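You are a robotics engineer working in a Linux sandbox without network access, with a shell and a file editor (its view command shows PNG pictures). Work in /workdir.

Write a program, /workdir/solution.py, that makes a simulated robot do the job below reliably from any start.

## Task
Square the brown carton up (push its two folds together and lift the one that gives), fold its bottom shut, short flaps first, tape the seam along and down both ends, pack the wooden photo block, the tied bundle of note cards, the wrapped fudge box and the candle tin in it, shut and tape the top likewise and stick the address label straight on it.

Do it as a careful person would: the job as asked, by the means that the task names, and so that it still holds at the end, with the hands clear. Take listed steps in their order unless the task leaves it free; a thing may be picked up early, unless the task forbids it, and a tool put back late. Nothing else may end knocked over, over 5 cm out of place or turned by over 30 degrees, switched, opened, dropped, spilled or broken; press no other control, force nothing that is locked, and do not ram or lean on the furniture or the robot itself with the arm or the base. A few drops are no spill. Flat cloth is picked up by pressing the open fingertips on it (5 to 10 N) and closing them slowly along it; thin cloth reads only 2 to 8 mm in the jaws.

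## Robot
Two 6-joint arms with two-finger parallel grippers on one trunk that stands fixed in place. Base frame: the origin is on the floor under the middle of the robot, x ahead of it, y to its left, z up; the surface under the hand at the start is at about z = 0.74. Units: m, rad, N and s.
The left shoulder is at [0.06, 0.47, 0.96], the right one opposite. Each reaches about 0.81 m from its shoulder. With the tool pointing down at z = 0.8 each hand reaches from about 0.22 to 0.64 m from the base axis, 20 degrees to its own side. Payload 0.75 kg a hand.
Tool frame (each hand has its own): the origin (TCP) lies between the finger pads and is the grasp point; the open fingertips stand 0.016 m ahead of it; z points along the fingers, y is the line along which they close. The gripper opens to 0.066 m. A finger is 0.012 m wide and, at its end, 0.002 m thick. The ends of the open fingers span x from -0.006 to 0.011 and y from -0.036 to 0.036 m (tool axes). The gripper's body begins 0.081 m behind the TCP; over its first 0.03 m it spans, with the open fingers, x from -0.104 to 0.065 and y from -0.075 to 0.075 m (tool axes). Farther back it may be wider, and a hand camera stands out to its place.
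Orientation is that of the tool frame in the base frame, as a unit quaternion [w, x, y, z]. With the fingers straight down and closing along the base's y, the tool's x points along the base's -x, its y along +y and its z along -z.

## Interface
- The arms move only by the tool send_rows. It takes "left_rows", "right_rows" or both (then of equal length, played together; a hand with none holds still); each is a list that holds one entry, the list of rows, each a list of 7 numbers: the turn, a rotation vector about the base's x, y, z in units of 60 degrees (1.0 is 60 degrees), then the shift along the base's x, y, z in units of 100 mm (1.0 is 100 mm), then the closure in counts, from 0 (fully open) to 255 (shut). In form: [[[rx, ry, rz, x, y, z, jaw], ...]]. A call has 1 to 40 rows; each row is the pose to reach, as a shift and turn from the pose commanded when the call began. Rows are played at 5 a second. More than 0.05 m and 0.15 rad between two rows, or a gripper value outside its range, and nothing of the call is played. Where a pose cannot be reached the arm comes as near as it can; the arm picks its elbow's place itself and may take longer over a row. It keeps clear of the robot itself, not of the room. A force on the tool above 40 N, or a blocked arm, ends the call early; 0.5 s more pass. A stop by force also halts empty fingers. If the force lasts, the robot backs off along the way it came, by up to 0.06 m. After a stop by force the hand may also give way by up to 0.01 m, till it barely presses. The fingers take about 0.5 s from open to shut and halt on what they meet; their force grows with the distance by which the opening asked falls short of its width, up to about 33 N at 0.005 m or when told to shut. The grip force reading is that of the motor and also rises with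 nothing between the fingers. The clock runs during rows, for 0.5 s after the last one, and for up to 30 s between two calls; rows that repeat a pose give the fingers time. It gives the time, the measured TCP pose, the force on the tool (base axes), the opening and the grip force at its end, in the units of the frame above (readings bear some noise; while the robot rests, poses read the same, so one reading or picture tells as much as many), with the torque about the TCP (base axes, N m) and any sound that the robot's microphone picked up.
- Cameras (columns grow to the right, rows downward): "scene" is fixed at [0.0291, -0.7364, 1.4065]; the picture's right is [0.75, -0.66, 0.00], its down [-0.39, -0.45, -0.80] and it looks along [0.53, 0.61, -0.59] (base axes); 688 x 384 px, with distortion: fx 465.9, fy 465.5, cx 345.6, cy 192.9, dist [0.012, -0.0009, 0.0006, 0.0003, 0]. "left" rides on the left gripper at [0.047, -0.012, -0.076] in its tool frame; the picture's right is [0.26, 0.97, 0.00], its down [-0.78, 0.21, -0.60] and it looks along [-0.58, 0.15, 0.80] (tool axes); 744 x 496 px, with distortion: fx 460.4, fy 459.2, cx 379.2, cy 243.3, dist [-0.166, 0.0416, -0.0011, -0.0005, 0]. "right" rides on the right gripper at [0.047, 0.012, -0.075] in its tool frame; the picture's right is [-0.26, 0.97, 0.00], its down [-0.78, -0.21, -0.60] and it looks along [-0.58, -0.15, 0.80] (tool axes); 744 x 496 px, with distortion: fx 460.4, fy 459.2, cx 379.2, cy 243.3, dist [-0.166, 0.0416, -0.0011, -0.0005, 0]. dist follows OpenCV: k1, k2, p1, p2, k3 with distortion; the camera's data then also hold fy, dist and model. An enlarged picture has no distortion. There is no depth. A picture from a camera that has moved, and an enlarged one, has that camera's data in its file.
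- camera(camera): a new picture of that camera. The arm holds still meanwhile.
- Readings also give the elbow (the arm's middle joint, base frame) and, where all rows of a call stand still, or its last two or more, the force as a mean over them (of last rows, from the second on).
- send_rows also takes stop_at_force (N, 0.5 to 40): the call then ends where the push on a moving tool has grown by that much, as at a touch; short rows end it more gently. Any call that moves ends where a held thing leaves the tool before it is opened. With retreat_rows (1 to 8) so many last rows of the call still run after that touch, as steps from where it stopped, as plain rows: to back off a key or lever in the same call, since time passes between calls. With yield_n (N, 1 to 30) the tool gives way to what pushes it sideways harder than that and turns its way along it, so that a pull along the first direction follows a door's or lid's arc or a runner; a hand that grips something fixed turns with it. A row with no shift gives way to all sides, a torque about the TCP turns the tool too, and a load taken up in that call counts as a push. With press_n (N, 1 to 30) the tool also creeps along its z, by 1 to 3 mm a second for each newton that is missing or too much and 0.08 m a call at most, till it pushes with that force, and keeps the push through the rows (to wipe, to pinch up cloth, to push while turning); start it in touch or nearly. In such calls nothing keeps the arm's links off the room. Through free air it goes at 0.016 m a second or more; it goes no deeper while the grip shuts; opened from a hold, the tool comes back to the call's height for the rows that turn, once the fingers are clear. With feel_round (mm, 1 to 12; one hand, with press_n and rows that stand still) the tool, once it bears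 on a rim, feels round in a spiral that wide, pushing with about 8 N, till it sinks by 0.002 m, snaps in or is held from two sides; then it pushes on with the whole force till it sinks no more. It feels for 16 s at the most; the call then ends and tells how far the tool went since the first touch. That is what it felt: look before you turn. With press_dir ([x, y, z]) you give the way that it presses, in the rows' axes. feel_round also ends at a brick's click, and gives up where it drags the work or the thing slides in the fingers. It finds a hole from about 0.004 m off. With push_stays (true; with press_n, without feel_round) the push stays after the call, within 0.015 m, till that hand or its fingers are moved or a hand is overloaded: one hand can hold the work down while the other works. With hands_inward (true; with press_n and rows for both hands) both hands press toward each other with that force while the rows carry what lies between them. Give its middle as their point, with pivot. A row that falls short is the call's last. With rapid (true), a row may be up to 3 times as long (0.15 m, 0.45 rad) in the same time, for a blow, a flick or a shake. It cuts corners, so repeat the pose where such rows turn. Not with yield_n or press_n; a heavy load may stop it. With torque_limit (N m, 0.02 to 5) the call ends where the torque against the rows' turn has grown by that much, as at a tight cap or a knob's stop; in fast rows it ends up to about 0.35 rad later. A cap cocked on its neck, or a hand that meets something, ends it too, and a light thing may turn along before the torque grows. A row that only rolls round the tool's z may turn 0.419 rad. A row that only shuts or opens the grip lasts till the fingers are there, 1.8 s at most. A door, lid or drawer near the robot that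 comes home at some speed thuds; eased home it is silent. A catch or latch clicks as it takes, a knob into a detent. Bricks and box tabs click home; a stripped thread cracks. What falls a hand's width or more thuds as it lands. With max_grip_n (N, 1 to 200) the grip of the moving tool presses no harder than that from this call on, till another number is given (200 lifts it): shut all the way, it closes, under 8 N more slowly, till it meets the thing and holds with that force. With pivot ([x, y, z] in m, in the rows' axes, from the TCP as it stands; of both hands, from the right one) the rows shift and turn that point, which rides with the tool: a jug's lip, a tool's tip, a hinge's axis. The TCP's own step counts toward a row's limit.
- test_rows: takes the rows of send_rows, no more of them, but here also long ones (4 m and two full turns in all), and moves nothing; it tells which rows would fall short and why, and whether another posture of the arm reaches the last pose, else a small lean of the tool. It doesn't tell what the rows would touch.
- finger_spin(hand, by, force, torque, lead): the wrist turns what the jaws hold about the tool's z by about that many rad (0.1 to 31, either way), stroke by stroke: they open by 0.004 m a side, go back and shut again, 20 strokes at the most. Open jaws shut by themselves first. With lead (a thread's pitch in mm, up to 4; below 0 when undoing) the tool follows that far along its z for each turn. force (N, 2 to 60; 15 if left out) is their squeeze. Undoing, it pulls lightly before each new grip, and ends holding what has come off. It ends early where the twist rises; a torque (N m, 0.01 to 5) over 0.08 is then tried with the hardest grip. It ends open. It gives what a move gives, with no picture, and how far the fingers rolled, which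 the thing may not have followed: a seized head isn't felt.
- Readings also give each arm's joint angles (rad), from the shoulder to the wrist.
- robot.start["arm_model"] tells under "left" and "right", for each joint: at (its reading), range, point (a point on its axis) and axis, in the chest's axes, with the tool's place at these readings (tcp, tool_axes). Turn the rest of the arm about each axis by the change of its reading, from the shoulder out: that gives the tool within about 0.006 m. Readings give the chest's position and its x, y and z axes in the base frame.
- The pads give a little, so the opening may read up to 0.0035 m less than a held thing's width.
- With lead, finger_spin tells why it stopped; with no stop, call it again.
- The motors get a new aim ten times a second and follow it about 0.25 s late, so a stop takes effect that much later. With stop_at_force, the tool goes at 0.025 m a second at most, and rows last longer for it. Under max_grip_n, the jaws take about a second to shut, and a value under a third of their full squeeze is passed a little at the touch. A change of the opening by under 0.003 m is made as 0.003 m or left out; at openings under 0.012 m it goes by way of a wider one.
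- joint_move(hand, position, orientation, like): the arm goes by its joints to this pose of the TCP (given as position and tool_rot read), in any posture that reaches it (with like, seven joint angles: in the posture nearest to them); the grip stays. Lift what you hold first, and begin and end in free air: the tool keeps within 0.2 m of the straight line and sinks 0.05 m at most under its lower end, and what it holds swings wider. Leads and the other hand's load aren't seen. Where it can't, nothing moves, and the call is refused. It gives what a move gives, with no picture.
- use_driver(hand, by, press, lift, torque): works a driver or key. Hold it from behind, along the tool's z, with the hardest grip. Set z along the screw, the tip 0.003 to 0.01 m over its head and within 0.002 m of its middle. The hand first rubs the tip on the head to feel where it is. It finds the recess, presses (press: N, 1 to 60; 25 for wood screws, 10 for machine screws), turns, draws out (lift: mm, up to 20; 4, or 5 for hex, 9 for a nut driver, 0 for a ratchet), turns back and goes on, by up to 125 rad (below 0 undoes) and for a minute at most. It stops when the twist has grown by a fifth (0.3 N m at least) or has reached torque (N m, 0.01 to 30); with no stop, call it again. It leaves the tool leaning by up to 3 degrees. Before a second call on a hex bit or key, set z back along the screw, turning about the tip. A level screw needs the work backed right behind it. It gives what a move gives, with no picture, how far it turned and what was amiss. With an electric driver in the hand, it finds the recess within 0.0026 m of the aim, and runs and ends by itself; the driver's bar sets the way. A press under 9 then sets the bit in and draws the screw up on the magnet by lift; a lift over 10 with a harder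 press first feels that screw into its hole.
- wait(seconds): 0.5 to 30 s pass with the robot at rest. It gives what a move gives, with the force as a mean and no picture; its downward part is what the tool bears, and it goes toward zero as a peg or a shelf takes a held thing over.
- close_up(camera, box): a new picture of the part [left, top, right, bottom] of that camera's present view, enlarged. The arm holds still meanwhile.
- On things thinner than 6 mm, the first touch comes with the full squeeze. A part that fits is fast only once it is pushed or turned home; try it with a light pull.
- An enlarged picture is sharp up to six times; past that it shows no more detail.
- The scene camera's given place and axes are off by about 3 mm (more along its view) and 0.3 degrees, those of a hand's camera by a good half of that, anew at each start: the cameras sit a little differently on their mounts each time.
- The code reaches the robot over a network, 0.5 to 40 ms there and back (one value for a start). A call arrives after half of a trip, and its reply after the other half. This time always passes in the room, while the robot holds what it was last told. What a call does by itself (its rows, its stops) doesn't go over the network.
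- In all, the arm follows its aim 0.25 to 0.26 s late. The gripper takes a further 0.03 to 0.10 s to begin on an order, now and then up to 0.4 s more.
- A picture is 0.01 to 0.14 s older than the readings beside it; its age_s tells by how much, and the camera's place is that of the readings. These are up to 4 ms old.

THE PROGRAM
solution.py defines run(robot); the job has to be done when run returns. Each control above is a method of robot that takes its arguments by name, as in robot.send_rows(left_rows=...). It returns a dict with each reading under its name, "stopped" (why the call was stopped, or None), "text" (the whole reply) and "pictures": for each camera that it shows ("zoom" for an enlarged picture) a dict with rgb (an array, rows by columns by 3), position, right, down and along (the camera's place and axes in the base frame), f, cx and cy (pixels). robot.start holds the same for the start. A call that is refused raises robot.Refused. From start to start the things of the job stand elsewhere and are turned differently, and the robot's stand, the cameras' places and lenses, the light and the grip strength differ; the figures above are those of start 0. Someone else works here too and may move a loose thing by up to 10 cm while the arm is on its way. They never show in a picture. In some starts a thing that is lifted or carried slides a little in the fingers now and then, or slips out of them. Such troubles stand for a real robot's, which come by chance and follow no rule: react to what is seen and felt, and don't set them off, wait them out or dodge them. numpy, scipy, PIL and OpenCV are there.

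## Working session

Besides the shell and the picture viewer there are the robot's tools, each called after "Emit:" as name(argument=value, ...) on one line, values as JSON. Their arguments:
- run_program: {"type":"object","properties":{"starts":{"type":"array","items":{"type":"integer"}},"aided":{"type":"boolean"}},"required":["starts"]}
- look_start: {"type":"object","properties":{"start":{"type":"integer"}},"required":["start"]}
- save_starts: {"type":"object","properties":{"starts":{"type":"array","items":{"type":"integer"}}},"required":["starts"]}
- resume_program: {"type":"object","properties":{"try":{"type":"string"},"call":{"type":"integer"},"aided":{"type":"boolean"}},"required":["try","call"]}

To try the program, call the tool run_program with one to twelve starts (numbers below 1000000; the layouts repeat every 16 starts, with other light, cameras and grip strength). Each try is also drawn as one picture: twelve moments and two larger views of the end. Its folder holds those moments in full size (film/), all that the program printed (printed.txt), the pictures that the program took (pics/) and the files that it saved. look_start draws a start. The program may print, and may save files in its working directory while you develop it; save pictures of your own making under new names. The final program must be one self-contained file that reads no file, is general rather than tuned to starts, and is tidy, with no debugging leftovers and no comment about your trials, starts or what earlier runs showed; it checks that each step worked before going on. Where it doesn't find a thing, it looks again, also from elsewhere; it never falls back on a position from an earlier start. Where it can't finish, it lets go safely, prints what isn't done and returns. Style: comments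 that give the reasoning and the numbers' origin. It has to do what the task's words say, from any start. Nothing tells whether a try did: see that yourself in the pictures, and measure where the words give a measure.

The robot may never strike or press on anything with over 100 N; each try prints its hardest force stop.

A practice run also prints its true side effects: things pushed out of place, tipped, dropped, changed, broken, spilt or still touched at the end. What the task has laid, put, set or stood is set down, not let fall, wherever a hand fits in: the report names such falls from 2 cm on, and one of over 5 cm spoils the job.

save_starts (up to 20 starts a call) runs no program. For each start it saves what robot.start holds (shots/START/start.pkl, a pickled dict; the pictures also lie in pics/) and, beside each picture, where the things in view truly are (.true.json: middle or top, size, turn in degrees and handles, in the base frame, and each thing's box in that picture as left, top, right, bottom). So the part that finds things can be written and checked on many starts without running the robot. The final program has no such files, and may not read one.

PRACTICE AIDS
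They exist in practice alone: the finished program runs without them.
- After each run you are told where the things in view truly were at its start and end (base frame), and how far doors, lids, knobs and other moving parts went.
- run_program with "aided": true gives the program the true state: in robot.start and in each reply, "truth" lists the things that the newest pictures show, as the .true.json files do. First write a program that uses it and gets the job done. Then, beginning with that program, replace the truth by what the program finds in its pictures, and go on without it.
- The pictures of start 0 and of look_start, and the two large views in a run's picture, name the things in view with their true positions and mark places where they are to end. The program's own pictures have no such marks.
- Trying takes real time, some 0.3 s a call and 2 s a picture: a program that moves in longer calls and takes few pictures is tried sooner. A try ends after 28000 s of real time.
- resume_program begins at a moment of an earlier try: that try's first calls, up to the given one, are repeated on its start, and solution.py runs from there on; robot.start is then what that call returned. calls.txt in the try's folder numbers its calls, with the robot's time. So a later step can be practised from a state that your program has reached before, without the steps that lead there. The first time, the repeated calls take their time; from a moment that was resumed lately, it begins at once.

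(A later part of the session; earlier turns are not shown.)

```bash
cd /workdir; ls; ls src; wc -l src/*; cat build.sh mk.sh
```

```text
build.sh
chk.py
des.py
dry.py
dv.py
e1.py
e10.py
e11.py
e12.py
e13.py
e14.py
e15.py
e16.py
e17.py
e18.py
e2.py
e20.py
e21.py
e22.py
e23.py
e24.py
e25.py
e26.py
e27.py
e28.py
e29.py
e3.py
e30.py
e31.py
e32.py
e4.py
e5.py
e6.py
e7.py
e8.py
e9.py
film.py
fit.py
g.py
gunlib.py
last.sh
layouts.py
lib.py
mk.sh
mont.py
orth.py
pics
runs
s1.py
s2.py
s3.py
s4.py
s5.py
s6.py
scan1.py
scan2.py
sfm.py
shots
solution.py
src
start0
stiff.py
t1.py
t2.py
t3.py
t4.py
t5.py
t6.py
t7.py
t8.py
v
vw.py
vz.py
a_base.py
b_cam.py
c_kin.py
c_room.py
d_arm.py
e_calib.py
f_sight.py
g_things.py
old_x_dev.txt
x_dev.py
  110 src/a_base.py
   34 src/b_cam.py
   67 src/c_kin.py
  108 src/c_room.py
  242 src/d_arm.py
  191 src/e_calib.py
  167 src/f_sight.py
  176 src/g_things.py
  136 src/old_x_dev.txt
   63 src/x_dev.py
 1294 total
#!/bin/bash
cd /workdir; cat src/[a-w]_*.py src/x_dev.py $1 > solution.py; python3 -c "compile(open('solution.py').read(),'s','exec')"
#!/bin/bash
cd /workdir; cat gunlib.py $@ > /tmp/e.py; ./build.sh /tmp/e.py
```

```bash
cd /workdir; cat src/a_base.py src/b_cam.py src/c_kin.py src/c_room.py
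```

```text
import functools
import itertools
import math

import numpy as np
import cv2
from scipy.linalg import block_diag
from scipy.optimize import least_squares
from scipy.spatial.transform import Rotation

X, Y, Z = np.eye(3)
DEG = math.pi / 180
SIDES = ("left", "right")
TABLE = 0.74
OPEN, SHUT = 0, 255


class Failed(Exception):
    """A step did not work out."""


def vec(*a):
    return np.array(a, float)


def unit(v):
    v = np.asarray(v, float)
    return v / (np.linalg.norm(v) + 1e-12)


def rot(axis, angle=None):
    """Rotation matrix from an axis and angle, or from a rotation vector."""
    v = np.asarray(axis, float) if angle is None else unit(axis) * angle
    return cv2.Rodrigues(v.reshape(3, 1).copy())[0]


def rot_y(a):
    c, s = math.cos(a), math.sin(a)
    return np.array([[c, 0, s], [0, 1, 0], [-s, 0, c]])


def rot_z(a):
    c, s = math.cos(a), math.sin(a)
    return np.array([[c, -s, 0], [s, c, 0], [0, 0, 1]])


def rotvec(R):
    return Rotation.from_matrix(R).as_rotvec()


def pose(p=(0, 0, 0), R=None):
    T = np.eye(4)
    T[:3, 3] = p
    if R is not None:
        T[:3, :3] = R
    return T


def inv(T):
    return pose(-T[:3, :3].T @ T[:3, 3], T[:3, :3].T)


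def apply(T, p):
    return np.asarray(p, float) @ T[:3, :3].T + T[:3, 3]


def shifted(T, d):
    return pose(T[:3, 3] + d, T[:3, :3])


def turned(T, axis, angle, about):
    """The pose T after a turn about a line through the point `about`."""
    R = rot(axis, angle)
    return pose(about + R @ (T[:3, 3] - about), R @ T[:3, :3])


def aim(z, y):
    """Tool axes with the fingers along z, closing as nearly along y as that allows."""
    z = unit(z)
    x = unit(cross(y, z))
    return np.column_stack([x, cross(z, x), z])


def blend(A, B, s):
    R = rot(rotvec(B[:3, :3] @ A[:3, :3].T) * s) @ A[:3, :3]
    return pose(A[:3, 3] + s * (B[:3, 3] - A[:3, 3]), R)


def gap(A, B):
    """Distance and angle between two poses."""
    return np.linalg.norm(B[:3, 3] - A[:3, 3]), np.linalg.norm(rotvec(B[:3, :3] @ A[:3, :3].T))


def line(A, B, step=0.025, turn=0.1):
    """Poses from A (left out) to B in even steps."""
    d, a = gap(A, B)
    n = max(1, math.ceil(d / step), math.ceil(a / turn))
    return [blend(A, B, (i + 1) / n) for i in range(n)]


def wrap(a, period=2 * math.pi):
    return (a + period / 2) % period - period / 2


def cross(a, b):
    return vec(a[1] * b[2] - a[2] * b[1], a[2] * b[0] - a[0] * b[2], a[0] * b[1] - a[1] * b[0])


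def heading(a):
    return vec(math.cos(a), math.sin(a), 0)


class View:
    """One picture with its camera."""

    def __init__(self, pic):
        self.rgb = np.ascontiguousarray(pic["rgb"])
        self.h, self.w = self.rgb.shape[:2]
        axes = np.column_stack([pic["right"], pic["down"], pic["along"]])
        u, _, vt = np.linalg.svd(axes)
        self.T = pose(pic["position"], u @ vt)
        self.K = np.array([[pic["f"], 0, pic["cx"]], [0, pic.get("fy", pic["f"]), pic["cy"]], [0, 0, 1.0]])
        self.dist = np.array(pic.get("dist", np.zeros(5)), float)

    def project(self, pts, T=None):
        T = self.T if T is None else T
        c = (np.asarray(pts, float) - T[:3, 3]) @ T[:3, :3]
        depth = np.maximum(c[..., 2], 1e-3)
        x, y = c[..., 0] / depth, c[..., 1] / depth
        r2 = np.minimum(x * x + y * y, 2.0)
        k1, k2, p1, p2, k3 = self.dist
        s = 1 + r2 * (k1 + r2 * (k2 + r2 * k3))
        xd = x * s + 2 * p1 * x * y + p2 * (r2 + 2 * x * x)
        yd = y * s + p1 * (r2 + 2 * y * y) + 2 * p2 * x * y
        return np.stack([self.K[0, 0] * xd + self.K[0, 2], self.K[1, 1] * yd + self.K[1, 2]], -1)

    def rays(self, uv):
        n = cv2.undistortPointsIter(np.asarray(uv, float).reshape(-1, 1, 2), self.K, self.dist, None, None,
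                                    (cv2.TERM_CRITERIA_COUNT, 20, 0)).reshape(-1, 2)
        return np.c_[n, np.ones(len(n))] @ self.T[:3, :3].T

    def on_level(self, uv, z):
        d = self.rays(uv)
        return self.T[:3, 3] + d * ((z - self.T[2, 3]) / np.minimum(d[:, 2], -1e-3))[:, None]


class Chain:
    """Kinematics of one arm. Joint signs are those of the right arm; the left one's rolls are mirrored."""

    def __init__(self, model, chest, side):
        pts = np.array(model["point"], float)
        self.shoulder = pts[1] + chest
        self.sign = vec(1, 1, 1, 1, 1, 1) if side == "right" else vec(-1, 1, 1, -1, 1, -1)
        self.upper = np.linalg.norm(pts[3] - pts[1])
        self.fore = np.linalg.norm(pts[5] - pts[3])
        self.hand = np.linalg.norm(np.array(model["tcp"]) - pts[5])
        self.crank = math.acos((pts[3] - pts[1])[2] / self.upper) - model["at"][1]
        limits = np.delete(np.array(model["range"], float), 2, 0)
        self.low, self.high = limits[:, 0], limits[:, 1]

    def links(self, q):
        """Elbow, wrist, the tool's pose and the six joint axes."""
        R1 = rot_z(q[0])
        elbow = self.shoulder + (R1 @ rot_y(q[1] + self.crank))[:, 2] * self.upper
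        R3 = R1 @ rot_y(q[1] + q[2])
        wrist = elbow + R3[:, 2] * self.fore
        R4 = R3 @ rot_z(q[3])
        R6 = R4 @ rot_y(q[4]) @ rot_z(q[5])
        axes = np.array([Z, R1[:, 1], R1[:, 1], R3[:, 2], R4[:, 1], R6[:, 2]])
        return elbow, wrist, pose(wrist + R6[:, 2] * self.hand, R6), axes

    def fk(self, q):
        return self.links(q)[2]

    def ik(self, T, flip=False):
        """Elbow-up joint angles for a tool pose, or None out of reach. `flip` bends the wrist the other way."""
        d = T[:3, 3] - T[:3, 2] * self.hand - self.shoulder
        q1, r, far = math.atan2(d[1], d[0]), math.hypot(d[0], d[1]), math.sqrt(d @ d)
        c = (far ** 2 - self.upper ** 2 - self.fore ** 2) / (2 * self.upper * self.fore)
        if abs(c) > 1:
            return None
        bend = math.acos(c)
        q2 = math.atan2(r, d[2]) - math.atan2(self.fore * math.sin(bend), self.upper + self.fore * c) - self.crank
        q3 = bend + self.crank
        W = (rot_z(q1) @ rot_y(q2 + q3)).T @ T[:3, :3]
        q4, q5, q6 = math.atan2(W[1, 2], W[0, 2]), math.acos(max(-1, min(1, W[2, 2]))), math.atan2(W[2, 1], -W[2, 0])
        return vec(q1, q2, q3, wrap(q4 + math.pi), -q5, wrap(q6 + math.pi)) if flip else vec(q1, q2, q3, q4, q5, q6)

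    def margin(self, q):
        """Smallest distance to a joint limit; a straight elbow and a straight wrist count as limits."""
        if q is None:
            return -1.0
        return min((q - self.low).min(), (self.high - q).min(), q[2] - self.crank - 0.2, abs(q[4]) - 0.15)

    def weight_torques(self, q, load=0.0, at=(0, 0, 0)):
        """Joint torques from gravity, with rough link masses for an arm of this size and a load in the hand."""
        elbow, wrist, T, axes = self.links(q)
        joints = np.array([self.shoulder, self.shoulder, elbow, wrist, wrist, wrist])
        lumps = [(0.8, 0.3 * self.shoulder + 0.7 * elbow, 2), (1.1, (elbow + wrist) / 2, 3),
                 (1.0, apply(T, (-0.008, 0, -0.125)), 6), (load, apply(T, at), 6)]
        torque = np.zeros(6)
        for mass, p, n in lumps:
            arm = p - joints[:n]
            torque[:n] += 9.81 * mass * (axes[:n, 1] * arm[:, 0] - axes[:n, 0] * arm[:, 1])
        return torque

    def push_torques(self, q, force, at):
        """Joint torques that exert `force` at the point `at` (tool axes)."""
        elbow, wrist, T, axes = self.links(q)
        joints = np.array([self.shoulder, self.shoulder, elbow, wrist, wrist, wrist])
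        return (axes * np.cross(apply(T, at) - joints, force)).sum(1)


class Solid:
    """A box with half sizes `half` at the pose T; `round_` rounds its upright edges, up to a cylinder."""

    def __init__(self, T, half, round_=0.0):
        self.T, self.half, self.round = T, np.array(half, float), round_

    def distance(self, points):
        q = np.abs((points - self.T[:3, 3]) @ self.T[:3, :3]) - self.half
        xy = q[:, :2] + self.round
        flat = np.linalg.norm(np.maximum(xy, 0), axis=1) + np.minimum(xy.max(1), 0) - self.round
        return np.hypot(np.maximum(flat, 0), np.maximum(q[:, 2], 0)) + np.minimum(np.maximum(flat, q[:, 2]), 0)

    def moved(self, T):
        return Solid(T @ self.T, self.half, self.round)

    def grown(self, by):
        return Solid(self.T, np.maximum(self.half + by, 1e-4), self.round and self.round + by)

    def skin(self, step=0.02):
        """Points on the surface."""
        grid = np.stack(np.meshgrid(*[np.linspace(-h, h, math.ceil(2 * h / step) + 1) for h in self.half]), -1)
        p = grid.reshape(-1, 3)
        p = p[(np.abs(p) > self.half - 1e-9).any(1)]
        core = np.clip(p[:, :2], self.round - self.half[:2], self.half[:2] - self.round)
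        out = p[:, :2] - core
        p[:, :2] = core + out * np.minimum(1, self.round / (np.linalg.norm(out, axis=1, keepdims=True) + 1e-9))
        return apply(self.T, p)

    def hides(self, eye, points):
        """Which of the points lie behind this solid, seen from `eye`."""
        a, d = apply(inv(self.T), eye), (points - eye) @ self.T[:3, :3] + 1e-12
        t = np.sort([(-self.half - a) / d, (self.half - a) / d], axis=0)
        near, far = t[0].max(1), np.minimum(t[1].min(1), 1)
        hit = (near < far) & (far > 0)
        if self.round:
            hit &= self.distance(eye + (points - eye) * ((near + far) / 2)[:, None]) < 0
        return hit

    def edges(self, eye, step):
        """The edges that face `eye`, cut into pieces: both ends of each piece, in own axes."""
        e, h = apply(inv(self.T), eye), self.half
        lines = []
        if self.round:
            a = np.linspace(0, 2 * math.pi, max(12, round(2 * math.pi * h[0] / step)) + 1)
            rim = np.c_[np.cos(a), np.sin(a), 0 * a] * h[0]
            for s in (-1, 1):
                ends = rim + Z * s * h[2]
                lines += [(p, q) for p, q in zip(ends, ends[1:]) if s * e[2] > h[2] or (e - p)[:2] @ p[:2] > 0]
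                side = h[0] * heading(math.atan2(e[1], e[0]) + s * math.acos(min(1, h[0] / math.hypot(e[0], e[1]))))
                lines.append((side - Z * h[2], side + Z * h[2]))
        else:
            for k, s, t in itertools.product(range(3), (-1, 1), (-1, 1)):
                i, j = (k + 1) % 3, (k + 2) % 3
                if h[k] > 0.004 and (s * e[i] > h[i] or t * e[j] > h[j]):
                    lines.append(np.roll([(-1, s, t), (1, s, t)], k, axis=1) * h)
        cuts = [np.linspace(p, q, max(1, round(np.linalg.norm(q - p) / step)) + 1) for p, q in lines]
        return np.concatenate([np.stack([c[:-1], c[1:]], 1) for c in cuts] or [np.zeros((0, 2, 3))])


def block(x0, x1, y0, y1, z0, z1):
    return Solid(pose(vec(x0 + x1, y0 + y1, z0 + z1) / 2), vec(x1 - x0, y1 - y0, z1 - z0) / 2)


def drum(x, y, radius, z0, z1):
    return Solid(pose(vec(x, y, (z0 + z1) / 2)), (radius, radius, (z1 - z0) / 2), radius)


def rod(a, b, half):
    return Solid(pose((a + b) / 2, aim(b - a, Y + 0.1 * X)), (half, half, np.linalg.norm(b - a) / 2 + half / 2))


def put(parts, T):
    return [part.moved(T) for part in parts]


def on_table(x, y, yaw, z=0.0):
    return pose((x, y, TABLE + z), rot_z(yaw))


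TIP = 0.016  # the fingertips stand this far ahead of the TCP
# A finger in sections: distance behind its tip, half width along the tool's x, thickness along y.
FINGER = [(0.0, 0.006, 0.002), (0.068, 0.028, 0.028), (0.09, 0.02, 0.03)]
# The rest of the hand in tool axes, from the data sheet's bounds: finger rail, hand camera, bracket, motors.
HAND = [block(-0.02, 0.02, -0.075, 0.075, -0.102, -0.076), block(0.028, 0.065, -0.026, 0.026, -0.097, -0.064),
        block(-0.104, -0.062, -0.022, 0.022, -0.14, -0.095), block(-0.07, 0.0, -0.022, 0.022, -0.16, -0.125),
        block(-0.028, 0.028, -0.032, 0.032, -0.22, -0.1)]
HAND_SKIN = np.concatenate([part.skin(0.025) for part in HAND])


@functools.lru_cache(maxsize=64)
def finger_skin(width, beyond=0.0):
    """Points on both fingers in tool axes, from `beyond` behind the tips on."""
    back, half, thick = np.transpose(FINGER)
    return np.array([(s * np.interp(b, back, half), side * (width / 2 + t * np.interp(b, back, thick)), TIP - b)
                     for b in (0.0, 0.01, 0.02, 0.035, 0.05, 0.068, 0.09) if b >= beyond
                     for s in (-1, 0, 1) for t in (0, 1) for side in (-1, 1)])


def clearance(points, solids, enough=0.05):
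    """How near the points come to the solids; any distance over `enough` counts as that."""
    low, high = points.min(0), points.max(0)
    for solid in solids:
        size = np.abs(solid.T[:3, :3]) @ solid.half
        if np.maximum(low - solid.T[:3, 3] - size, solid.T[:3, 3] - size - high).max() < max(enough, 0):
            enough = min(enough, solid.distance(points).min())
    return enough
```

```bash
cd /workdir; cat src/d_arm.py src/e_calib.py
```

```text
# A soft joint comes to rest short of its aim: by its friction (rad, against the way it last moved) and by its
# share of the weight (rad per N m). Both are this arm type's figures, from commanded against read angles.
FRICTION_LAG = vec(4.3, 11.0, 9.3, 3.5, 2.7, 5.5) * 1e-3
WEIGHT_LAG = vec(0.0, 2.0, 2.1, 12.0, 7.7, 0.0) * 1e-3
SOFTNESS = vec(13.5, 4.0, 4.5, 13.0, 6.0, 50.0) * 1e-3  # rad per N m that a joint gives under a push


def at_tip(p, R):
    """The tool pose that puts the fingertips at p."""
    return pose(p - R[:, 2] * TIP, R)


def tip_of(T):
    return T[:3, 3] + T[:3, 2] * TIP


def joint_line(a, b):
    """Joint angles from a (left out) to b, in steps that fit a row each."""
    return np.linspace(a, b, max(1, math.ceil(np.abs((b - a) * vec(1.6, 1.6, 1.6, 1, 1, 1)).max() / 0.12)) + 1)[1:]


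def quaternion(R):
    x, y, z, w = Rotation.from_matrix(R).as_quat()
    return [float(w), float(x), float(y), float(z)]


class Arm:
    """One arm. `read` and `cmd` are in the motors' terms; `pose` and `goal` are true poses in the room."""

    def __init__(self, side, start):
        self.side = side
        self.motors, self.chain = (Chain(start["arm_model"][side], np.array(start["chest position"]), side)
                                   for _ in range(2))  # as the readings have it, and as it truly stands
        self.offset = np.zeros(6)  # true minus read joint angles, found by calibration
        self.way = np.zeros(6)  # -1..1: the way each joint last moved
        self.trim = np.zeros(6)  # what settling has added to the command
        self.load, self.load_at = 0.0, np.zeros(3)
        self.held = np.zeros((0, 3))  # points on what the hand carries, in tool axes
        self.push, self.push_at = np.zeros(3), vec(0, 0, TIP)  # the force that the tool is to exert, and where
        self.jaw = OPEN
        self.astray = False  # the robot's commanded pose is known only roughly
        self.take(start)
        self.mount = inv(self.read) @ View(start["pictures"][side]).T
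        self.rest()

    def take(self, reply):
        s = self.side
        w, x, y, z = reply[s + "_tool_rot"]
        self.read = pose(reply[s + "_position"], Rotation.from_quat([x, y, z, w]).as_matrix())
        joints = np.delete(np.array(reply[s + "_joint angles"]), 2) * self.chain.sign
        self.flip = joints[4] < 0
        q = self.motors.ik(self.read, self.flip)
        self.q_read = joints if q is None or np.abs(q - joints).max() > 0.02 else q
        self.force = np.array(reply[s + "_contact_force"])
        self.torque = np.array(reply[s + "_ft_torque"])
        self.width = reply[s + "_gripper_width"]

    @property
    def q(self):
        return self.q_read + self.offset

    @property
    def pose(self):
        return self.chain.fk(self.q)

    @property
    def tip(self):
        return tip_of(self.pose)

    @property
    def lag(self):
        """How far the tool is from where it was sent."""
        return self.pose[:3, 3] - self.goal[:3, 3]

    def rest(self):
        """The commanded pose is the measured one, as at the start and after a stop."""
        self.cmd, self.goal, self.q_goal = self.read.copy(), self.pose, self.q
        self.way, self.trim = np.zeros(6), np.zeros(6)

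    def ease(self, T, flip=False):
        """How far the joints stay from their limits at this pose (rad); below 0 it is out of reach."""
        q = self.chain.ik(T, flip)
        return -1.0 if q is None else min(self.chain.margin(q - self.offset), abs(q[4]) - 0.15)

    def skin(self, q, width):
        """Points on the hand, on what it holds and under the forearm, which is about 0.07 m thick."""
        elbow, wrist, T, axes = self.chain.links(q)
        forearm = np.linspace(wrist, elbow, 7)[:, None] + 0.038 * np.array([-Z, axes[1], -axes[1]])
        return np.r_[apply(T, np.r_[HAND_SKIN, finger_skin(width), self.held]), forearm.reshape(-1, 3)]

    @property
    def solids(self):
        elbow, wrist, T, _ = self.chain.links(self.q)
        back, half, thick = np.transpose(FINGER)
        fingers = [block(-np.interp(b, back, half), np.interp(b, back, half),
                         *sorted(side * (self.width / 2 + vec(0, np.interp(b, back, thick)))), TIP - b, TIP - b + 0.023)
                   for b in (0.023, 0.046, 0.069, 0.092) for side in (-1, 1)]
        return put(HAND + fingers, T) + [rod(wrist, elbow, 0.04), rod(elbow, self.chain.shoulder, 0.045)]

    def carry(self, load=0.0, at=(0, 0, 0), parts=()):
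        """Note what the hand holds: its mass, where that sits and its parts, in tool axes."""
        self.load, self.load_at = load, np.array(at, float)
        self.held = np.concatenate([part.skin(0.03) for part in parts] or [np.zeros((0, 3))])

    def command(self, T):
        """The motor angles to ask for so that the tool comes to rest at the true pose T."""
        q = self.chain.ik(T, self.flip)
        if q is None or self.chain.margin(q - self.offset) < -0.1:
            raise Failed(f"the {self.side} arm can't reach {np.round(T[:3, 3], 3)}")
        self.way = np.clip(self.way + (q - self.q_goal) / 0.003, -1, 1)
        self.trim *= np.exp(-np.abs(q - self.q_goal) / 0.1)
        self.goal, self.q_goal = T, q
        sag = WEIGHT_LAG * self.chain.weight_torques(q, self.load, self.load_at)
        give = SOFTNESS * self.chain.push_torques(q, self.push, self.push_at)
        q = q - self.offset - sag + give + FRICTION_LAG * self.way + self.trim
        return np.clip(q, self.chain.low + 0.01, self.chain.high - 0.01)


class Rig:
    """The robot: both arms, moved by true poses, and the cameras."""

    def __init__(self, robot):
        self.robot = robot
        self.left, self.right = self.arms = [Arm(side, robot.start) for side in SIDES]
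        self.scene_fix = np.eye(4)  # from the scene camera's given pose to its calibrated one

    def call(self, name, **args):
        reply = getattr(self.robot, name)(**args)
        if "left_position" in reply:
            for arm in self.arms:
                arm.take(reply)
        return reply

    def play(self, paths, jaws=None, **options):
        """Move arms along lists of true poses, together. Returns False if the call was stopped."""
        count = max(len(p) for p in paths.values())
        jaws = {arm: (jaws or {}).get(arm, arm.jaw) for arm in paths}
        steps = []
        last = {arm: arm.cmd for arm in paths}
        for i in range(count):
            to = {arm: arm.motors.fk(arm.command(p[min(i, len(p) - 1)])) for arm, p in paths.items()}
            # A row may be 0.05 m and 0.15 rad long.
            n = max(len(line(last[arm], to[arm], 0.048, 0.145)) for arm in paths)
            steps += [{arm: blend(last[arm], to[arm], (k + 1) / n) for arm in paths} for k in range(n)]
            last = to
        for i in range(0, len(steps), 40):
            args = {}
            for arm in paths:
                rows = [np.r_[rotvec(s[arm][:3, :3] @ arm.cmd[:3, :3].T) / (60 * DEG),
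                              (s[arm][:3, 3] - arm.cmd[:3, 3]) * 10, jaws[arm]].tolist() for s in steps[i:i + 40]]
                args[arm.side + "_rows"] = [rows]
            reply = self.call("send_rows", **args, **options)
            for arm in paths:
                arm.cmd, arm.jaw = steps[i:i + 40][-1][arm], jaws[arm]
            if not self.went_well(reply, paths):
                return False
        return True

    def went_well(self, reply, moved):
        if reply["stopped"] and "now the measured one" in reply["text"]:
            for arm in self.arms:
                arm.rest()
        elif reply["stopped"] or "out of reach" in reply["text"]:
            for arm in moved:
                arm.rest()
                arm.astray = True
        else:
            return True
        return False

    def go(self, arm, *poses, step=0.025, turn=0.1, jaw=None, **options):
        """Straight lines through the poses."""
        path = []
        for T in poses:
            path += line(path[-1] if path else arm.goal, T, step, turn)
        return self.play({arm: path}, None if jaw is None else {arm: jaw}, **options)

    def both(self, left, right, step=0.025, turn=0.1, jaws=None, **options):
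        goals = dict(zip(self.arms, (left, right)))
        n = max(len(line(arm.goal, T, step, turn)) for arm, T in goals.items())
        return self.play({arm: [blend(arm.goal, T, (i + 1) / n) for i in range(n)] for arm, T in goals.items()},
                         jaws, **options)

    def shift(self, arm, d, **options):
        return self.go(arm, shifted(arm.goal, d), **options)

    def grip(self, arm, jaw, **options):
        return self.play({arm: [arm.goal]}, {arm: jaw}, **options)

    def swing(self, arm, T):
        """Through free air by the joints, which keeps off the wrist's singular line."""
        q = arm.chain.ik(T, arm.flip)
        if q is None:
            raise Failed(f"the {arm.side} arm can't reach {np.round(T[:3, 3], 3)}")
        return self.play({arm: [arm.chain.fk(p) for p in joint_line(arm.q_goal, q)]})

    def jump(self, arm, q):
        """A short joint_move. It can bend the wrist the other way, and it sets the commanded pose anew."""
        before, arm.flip = arm.flip, q[4] < 0
        try:
            asked = arm.command(arm.chain.fk(q))
        finally:
            arm.flip = before
        arm.cmd, arm.astray = arm.motors.fk(asked), False
        like = np.insert(asked * arm.chain.sign, 2, 0).tolist()
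        return self.went_well(self.call("joint_move", hand=arm.side, position=arm.cmd[:3, 3].tolist(),
                                        orientation=quaternion(arm.cmd[:3, :3]), like=like), [arm])

    def settle(self, *arms, within=0.0015, tries=2):
        """In free air: trim the command until the readings say that the tool is at its goal."""
        for _ in range(tries):
            off = [arm for arm in arms if np.linalg.norm(arm.lag) > within]
            if not off:
                return
            for arm in off:
                miss = np.clip(arm.q_goal - arm.q, -0.04, 0.04)
                # A joint that must turn back has to cross its friction band first.
                back = (miss * arm.way < 0) & (np.abs(miss) > 0.002)
                arm.trim += np.where(miss * arm.way < 0, 0, 0.8 * miss)
                arm.way = np.where(back, 0.8 * np.sign(miss), arm.way)
            self.play({arm: [arm.goal] for arm in off})

    def look(self, source):
        """A picture from an arm's camera or, with None, from the scene camera; its pose is the calibrated one."""
        name = source.side if source else "scene"
        return self.placed(View(self.call("camera", camera=name)["pictures"][name]), source)

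    def zoom(self, source, box):
        reply = self.call("close_up", camera=source.side if source else "scene", box=[int(b) for b in box])
        return self.placed(View(reply["pictures"]["zoom"]), source)

    def placed(self, view, source):
        view.arm = source
        view.given = view.T
        if source:
            view.q_read, view.width = source.q_read.copy(), source.width
            view.T = source.pose @ source.mount
        else:
            view.T = self.scene_fix @ view.T
        return view


def skew(v):
    S = np.zeros(v.shape[:-1] + (3, 3))
    S[..., 0, 1], S[..., 0, 2], S[..., 1, 2] = -v[..., 2], v[..., 1], -v[..., 0]
    return S - np.swapaxes(S, -1, -2)


def nudged(T, d):
    """The pose T shifted by d[:3] and turned about its own origin by d[3:]."""
    return pose(T[:3, 3] + d[:3], rot(d[3:]) @ T[:3, :3])


def difference(A, B):
    return np.r_[A[:3, 3] - B[:3, 3], rotvec(A[:3, :3] @ B[:3, :3].T)]


def eye_pose(arm, eye, target, roll=0.0):
    """The tool pose that puts the arm's camera at `eye`, looking at `target`, rolled from upright."""
    along = unit(np.subtract(target, eye))
    right = unit(np.cross(along, Z + 0.2 * X))
    return pose(eye, np.column_stack([right, np.cross(along, right), along]) @ rot_z(roll)) @ inv(arm.mount)


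def feature_tracks(views):
    """Points of the room that show in three or more pictures: view, point and image ray of each sighting."""
    sift = cv2.SIFT_create(900, contrastThreshold=0.02)
    found = []
    for view in views:
        mask = None if view.arm is None else (~finger_mask(view, 12)).astype(np.uint8)
        keys, desc = sift.detectAndCompute(cv2.cvtColor(view.rgb, cv2.COLOR_RGB2GRAY), mask)
        if len(keys) < 10:
            found.append(None)
            continue
        # SIFT works on a doubled picture, which shifts its points by a quarter pixel.
        rays = view.rays(np.array([k.pt for k in keys]) - 0.25) @ view.T[:3, :3]
        found.append((rays[:, :2], np.sqrt(desc / desc.sum(1, keepdims=True))))
    links = []
    for i, j in itertools.combinations([k for k, f in enumerate(found) if f], 2):
        alike = found[i][1] @ found[j][1].T
        rows, best = np.arange(len(alike)), alike.argmax(1)
        first, mutual = alike[rows, best], alike.argmax(0)[best] == rows
        alike[rows, best] = 0
        ok = np.flatnonzero(mutual & (1 - first < 0.55 * (1 - alike.max(1))))
        if len(ok) >= 16:
            inliers = cv2.findEssentialMat(found[i][0][ok], found[j][0][best[ok]], np.eye(3), cv2.USAC_ACCURATE,
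                                           0.999, 1 / 460)[1]
            if inliers is not None and inliers.sum() >= 14:
                links += [(first[a], (i, a), (j, best[a])) for a in ok[inliers.ravel() > 0]]
    track = {}
    for _, a, b in sorted(links, reverse=True):
        A, B = track.setdefault(a, dict([a])), track.setdefault(b, dict([b]))
        if A is not B and not A.keys() & B.keys():
            A.update(B)
            track.update({item: A for item in B.items()})
    tracks = sorted({id(t): t for t in track.values() if len(t) >= 3}.values(), key=len, reverse=True)[:1200]
    seen = [(i, n, found[i][0][a]) for n, t in enumerate(tracks) for i, a in t.items()]
    return [np.array(column) for column in zip(*seen)] if seen else [np.zeros(0, int)] * 3


def finger_mask(view, grow):
    """Where the hand's own fingers are in its camera's picture."""
    mask = np.zeros((view.h, view.w), np.uint8)
    for side in (1, -1):
        corners = [(x * s, side * (view.width / 2 + y), TIP - back)
                   for back, x, out in FINGER for s in (1, -1) for y in (0, out)]
        c = apply(inv(view.arm.mount), corners)
        # Draw the finger as a cloud of points, as a part of it lies behind the camera.
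        pairs = np.array(list(itertools.combinations(c, 2)))
        s = np.linspace(0, 1, 12)[:, None, None]
        cloud = (pairs[:, 0] * s + pairs[:, 1] * (1 - s)).reshape(-1, 3)
        uv = view.project(cloud[cloud[:, 2] > 0.015], np.eye(4))
        cv2.fillConvexPoly(mask, cv2.convexHull(np.clip(uv, -3000, 3000).astype(np.int32)), 1)
    return cv2.dilate(mask, np.ones((2 * grow + 1,) * 2, np.uint8)) > 0


# Prior spread of the unknowns: an arm's joint offsets (the rolls carry most of the stated 2 to 6 degrees), its
# camera's seat (shift, turn), the same for the other arm, and the scene camera.
ARM_SPREAD = np.r_[0.007, 0.007, 0.007, 0.04, 0.02, 0.07, [0.0015] * 3, [0.003] * 3]
SPREAD = np.r_[ARM_SPREAD, ARM_SPREAD, [0.003] * 3, [0.005] * 3]


def bundle_adjust(rig, views):
    """Find the joint offsets and camera seats under which all pictures agree on where the room's features are."""
    cam, point, ray = feature_tracks(views)
    if len(cam) < 500:
        raise Failed("too few features to calibrate on")
    n, m = len(views), point.max() + 1

    def predicted(x):
        poses = []
        for view in views:
            if view.arm is None:
                poses.append(nudged(view.given, x[24:]))
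            else:
                own = x[12 * rig.arms.index(view.arm):][:12]
                poses.append(view.arm.chain.fk(view.q_read + own[:6]) @ view.arm.mount @ pose(own[6:9], rot(own[9:])))
        return np.array(poses)

    x = np.zeros(30)
    T = predicted(x)
    # First guess for the points: nearest to all their rays, drawn a little toward the back of the table.
    d = np.einsum("nij,nj->ni", T[cam, :3, :3], np.c_[ray, np.ones(len(ray))])
    across = np.eye(3) - d[:, :, None] * d[:, None, :] / (d * d).sum(1)[:, None, None]
    A, b = np.tile(1e-3 * np.eye(3), (m, 1, 1)), np.tile(1e-3 * vec(0.65, -0.2, 0.85), (m, 1))
    np.add.at(A, point, across)
    np.add.at(b, point, np.einsum("nij,nj->ni", across, T[cam, :3, 3]))
    P = np.linalg.solve(A, b[..., None])[..., 0]
    focal = np.minimum([view.K[0, 0] for view in views], 1200)[cam]
    # Each picture may stray from the model by the noise of its readings.
    stray = np.ravel([[5e-4] * 3 + [15e-4] * 3 if view.arm else [1e-4] * 6 for view in views])
    for scale in [40, 30, 20, 14, 10, 7, 5, 3, 2, 1.5] + [1.0] * 10:
        R, w = T[cam, :3, :3], P[point] - T[cam, :3, 3]
        c = np.einsum("nji,nj->ni", R, w)
        depth = np.maximum(c[:, 2:], 0.05)
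        miss = (c[:, :2] / depth - ray) * focal[:, None]
        size = np.linalg.norm(miss, axis=1)
        weight = (1 / (1 + (size / scale) ** 2) / max(0.6, scale / 2) ** 2)[:, None, None]
        D = np.concatenate([np.tile(np.eye(2), (len(c), 1, 1)), -(c[:, :2] / depth)[..., None]], 2)
        Jp = (D * (focal[:, None] / depth)[..., None]) @ R.transpose(0, 2, 1)
        Jc = np.concatenate([-Jp, Jp @ skew(w)], 2)
        Wc, Wp = weight * Jc.transpose(0, 2, 1), weight * Jp.transpose(0, 2, 1)
        U, V, W = np.zeros((n, 6, 6)), np.tile(400 * np.eye(3), (m, 1, 1)), np.zeros((n, 6, m, 3))
        gc, gp = np.zeros((n, 6)), np.zeros((m, 3))
        np.add.at(U, cam, Wc @ Jc)
        np.add.at(V, point, Wp @ Jp)
        np.add.at(gc, cam, (Wc @ miss[..., None])[..., 0])
        np.add.at(gp, point, (Wp @ miss[..., None])[..., 0])
        W[cam, :, point] = Wc @ Jp
        V = np.linalg.inv(V)
        WV, W = np.einsum("cinj,njk->cink", W, V, optimize=True).reshape(6 * n, -1), W.reshape(6 * n, -1)

        def strays(x):
            return np.ravel([difference(a, b) for a, b in zip(T, predicted(x))]) / stray

        e = strays(x)
        J = np.c_[np.diag(1 / stray), np.transpose([(strays(x + 1e-5 * u) - e) / 1e-5 for u in np.eye(30)])]
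        H = block_diag(block_diag(*U) - WV @ W.T, np.diag(SPREAD ** -2)) + J.T @ J
        step = -np.linalg.solve(H, np.r_[gc.ravel() - WV @ gp.ravel(), x / SPREAD ** 2] + J.T @ e)
        P -= np.einsum("nij,nj->ni", V, gp + (W.T @ step[:6 * n]).reshape(m, 3))
        T = np.array([nudged(a, s) for a, s in zip(T, step[:6 * n].reshape(n, 6))])
        x += step[6 * n:]
    good = np.bincount(cam[size < 1.5], minlength=n)
    return x, T, good, P[np.bincount(point[size < 1.0], minlength=m) >= 4]


def adopt(rig, views, x, poses):
    for arm, own in zip(rig.arms, x[:24].reshape(2, 12)):
        arm.offset, arm.mount = own[:6], arm.mount @ pose(own[6:9], rot(own[9:]))
        arm.goal, arm.q_goal = arm.pose, arm.q
    for view, T in zip(views, poses):
        view.T = T
        if view.arm is None:
            rig.scene_fix = T @ inv(view.given)


DOWN = aim(-Z, Y)
PARK = {"left": pose((0.27, 0.38, 1.06), DOWN), "right": pose((0.27, -0.58, 1.06), DOWN)}

# Camera places (x, y, z, roll in degrees) for looking at the back of the table, where the leaflet gives features.
# They turn every joint both ways, which tells the offsets apart, and keep the hand above z = 0.92 and before
# x = 0.55, clear of all that stands on the table.
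CALIBRATION_EYES = {
    "left": [(0.35, 0.3, 1.0, 120), (0.4, 0.3, 1.2, 60), (0.4, 0.2, 1.2, -60), (0.4, -0.1, 1.1, 0),
             (0.25, 0, 1.0, -120), (0.25, 0.3, 1.0, -120), (0.35, -0.1, 1.0, 120)],
    "right": [(0.35, 0, 1.1, 0), (0.3, -0.2, 1.2, 0), (0.25, -0.1, 1.1, -60), (0.25, -0.4, 1.0, 120),
              (0.4, -0.1, 1.2, -120), (0.3, -0.6, 1.1, 60), (0.35, -0.5, 1.0, -120)]}


def park(rig, *arms):
    for arm in arms:
        rig.swing(arm, PARK[arm.side])


def calibrate(rig):
    """The readings are off by a constant angle at each joint. Returns the pictures taken and the points seen."""
    views = []
    park(rig, rig.right)
    for arm in rig.arms:
        for x, y, z, roll in CALIBRATION_EYES[arm.side]:
            rig.swing(arm, eye_pose(arm, vec(x, y, z), vec(0.6, -0.2, 0.8), roll * DEG))
            views.append(rig.look(arm))
        park(rig, arm)
    scene = rig.look(None)
    views.append(scene)
    for y in (-0.33, -0.13):
        middle = np.clip(scene.project(vec(0.7, y, 0.86)), (115, 64), (scene.w - 115, scene.h - 64))
        views.append(rig.zoom(None, np.r_[middle - (115, 64), middle + (115, 64)]))
    x, poses, good, points = bundle_adjust(rig, views)
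    adopt(rig, views, x, poses)
    return views, points, x, good
```

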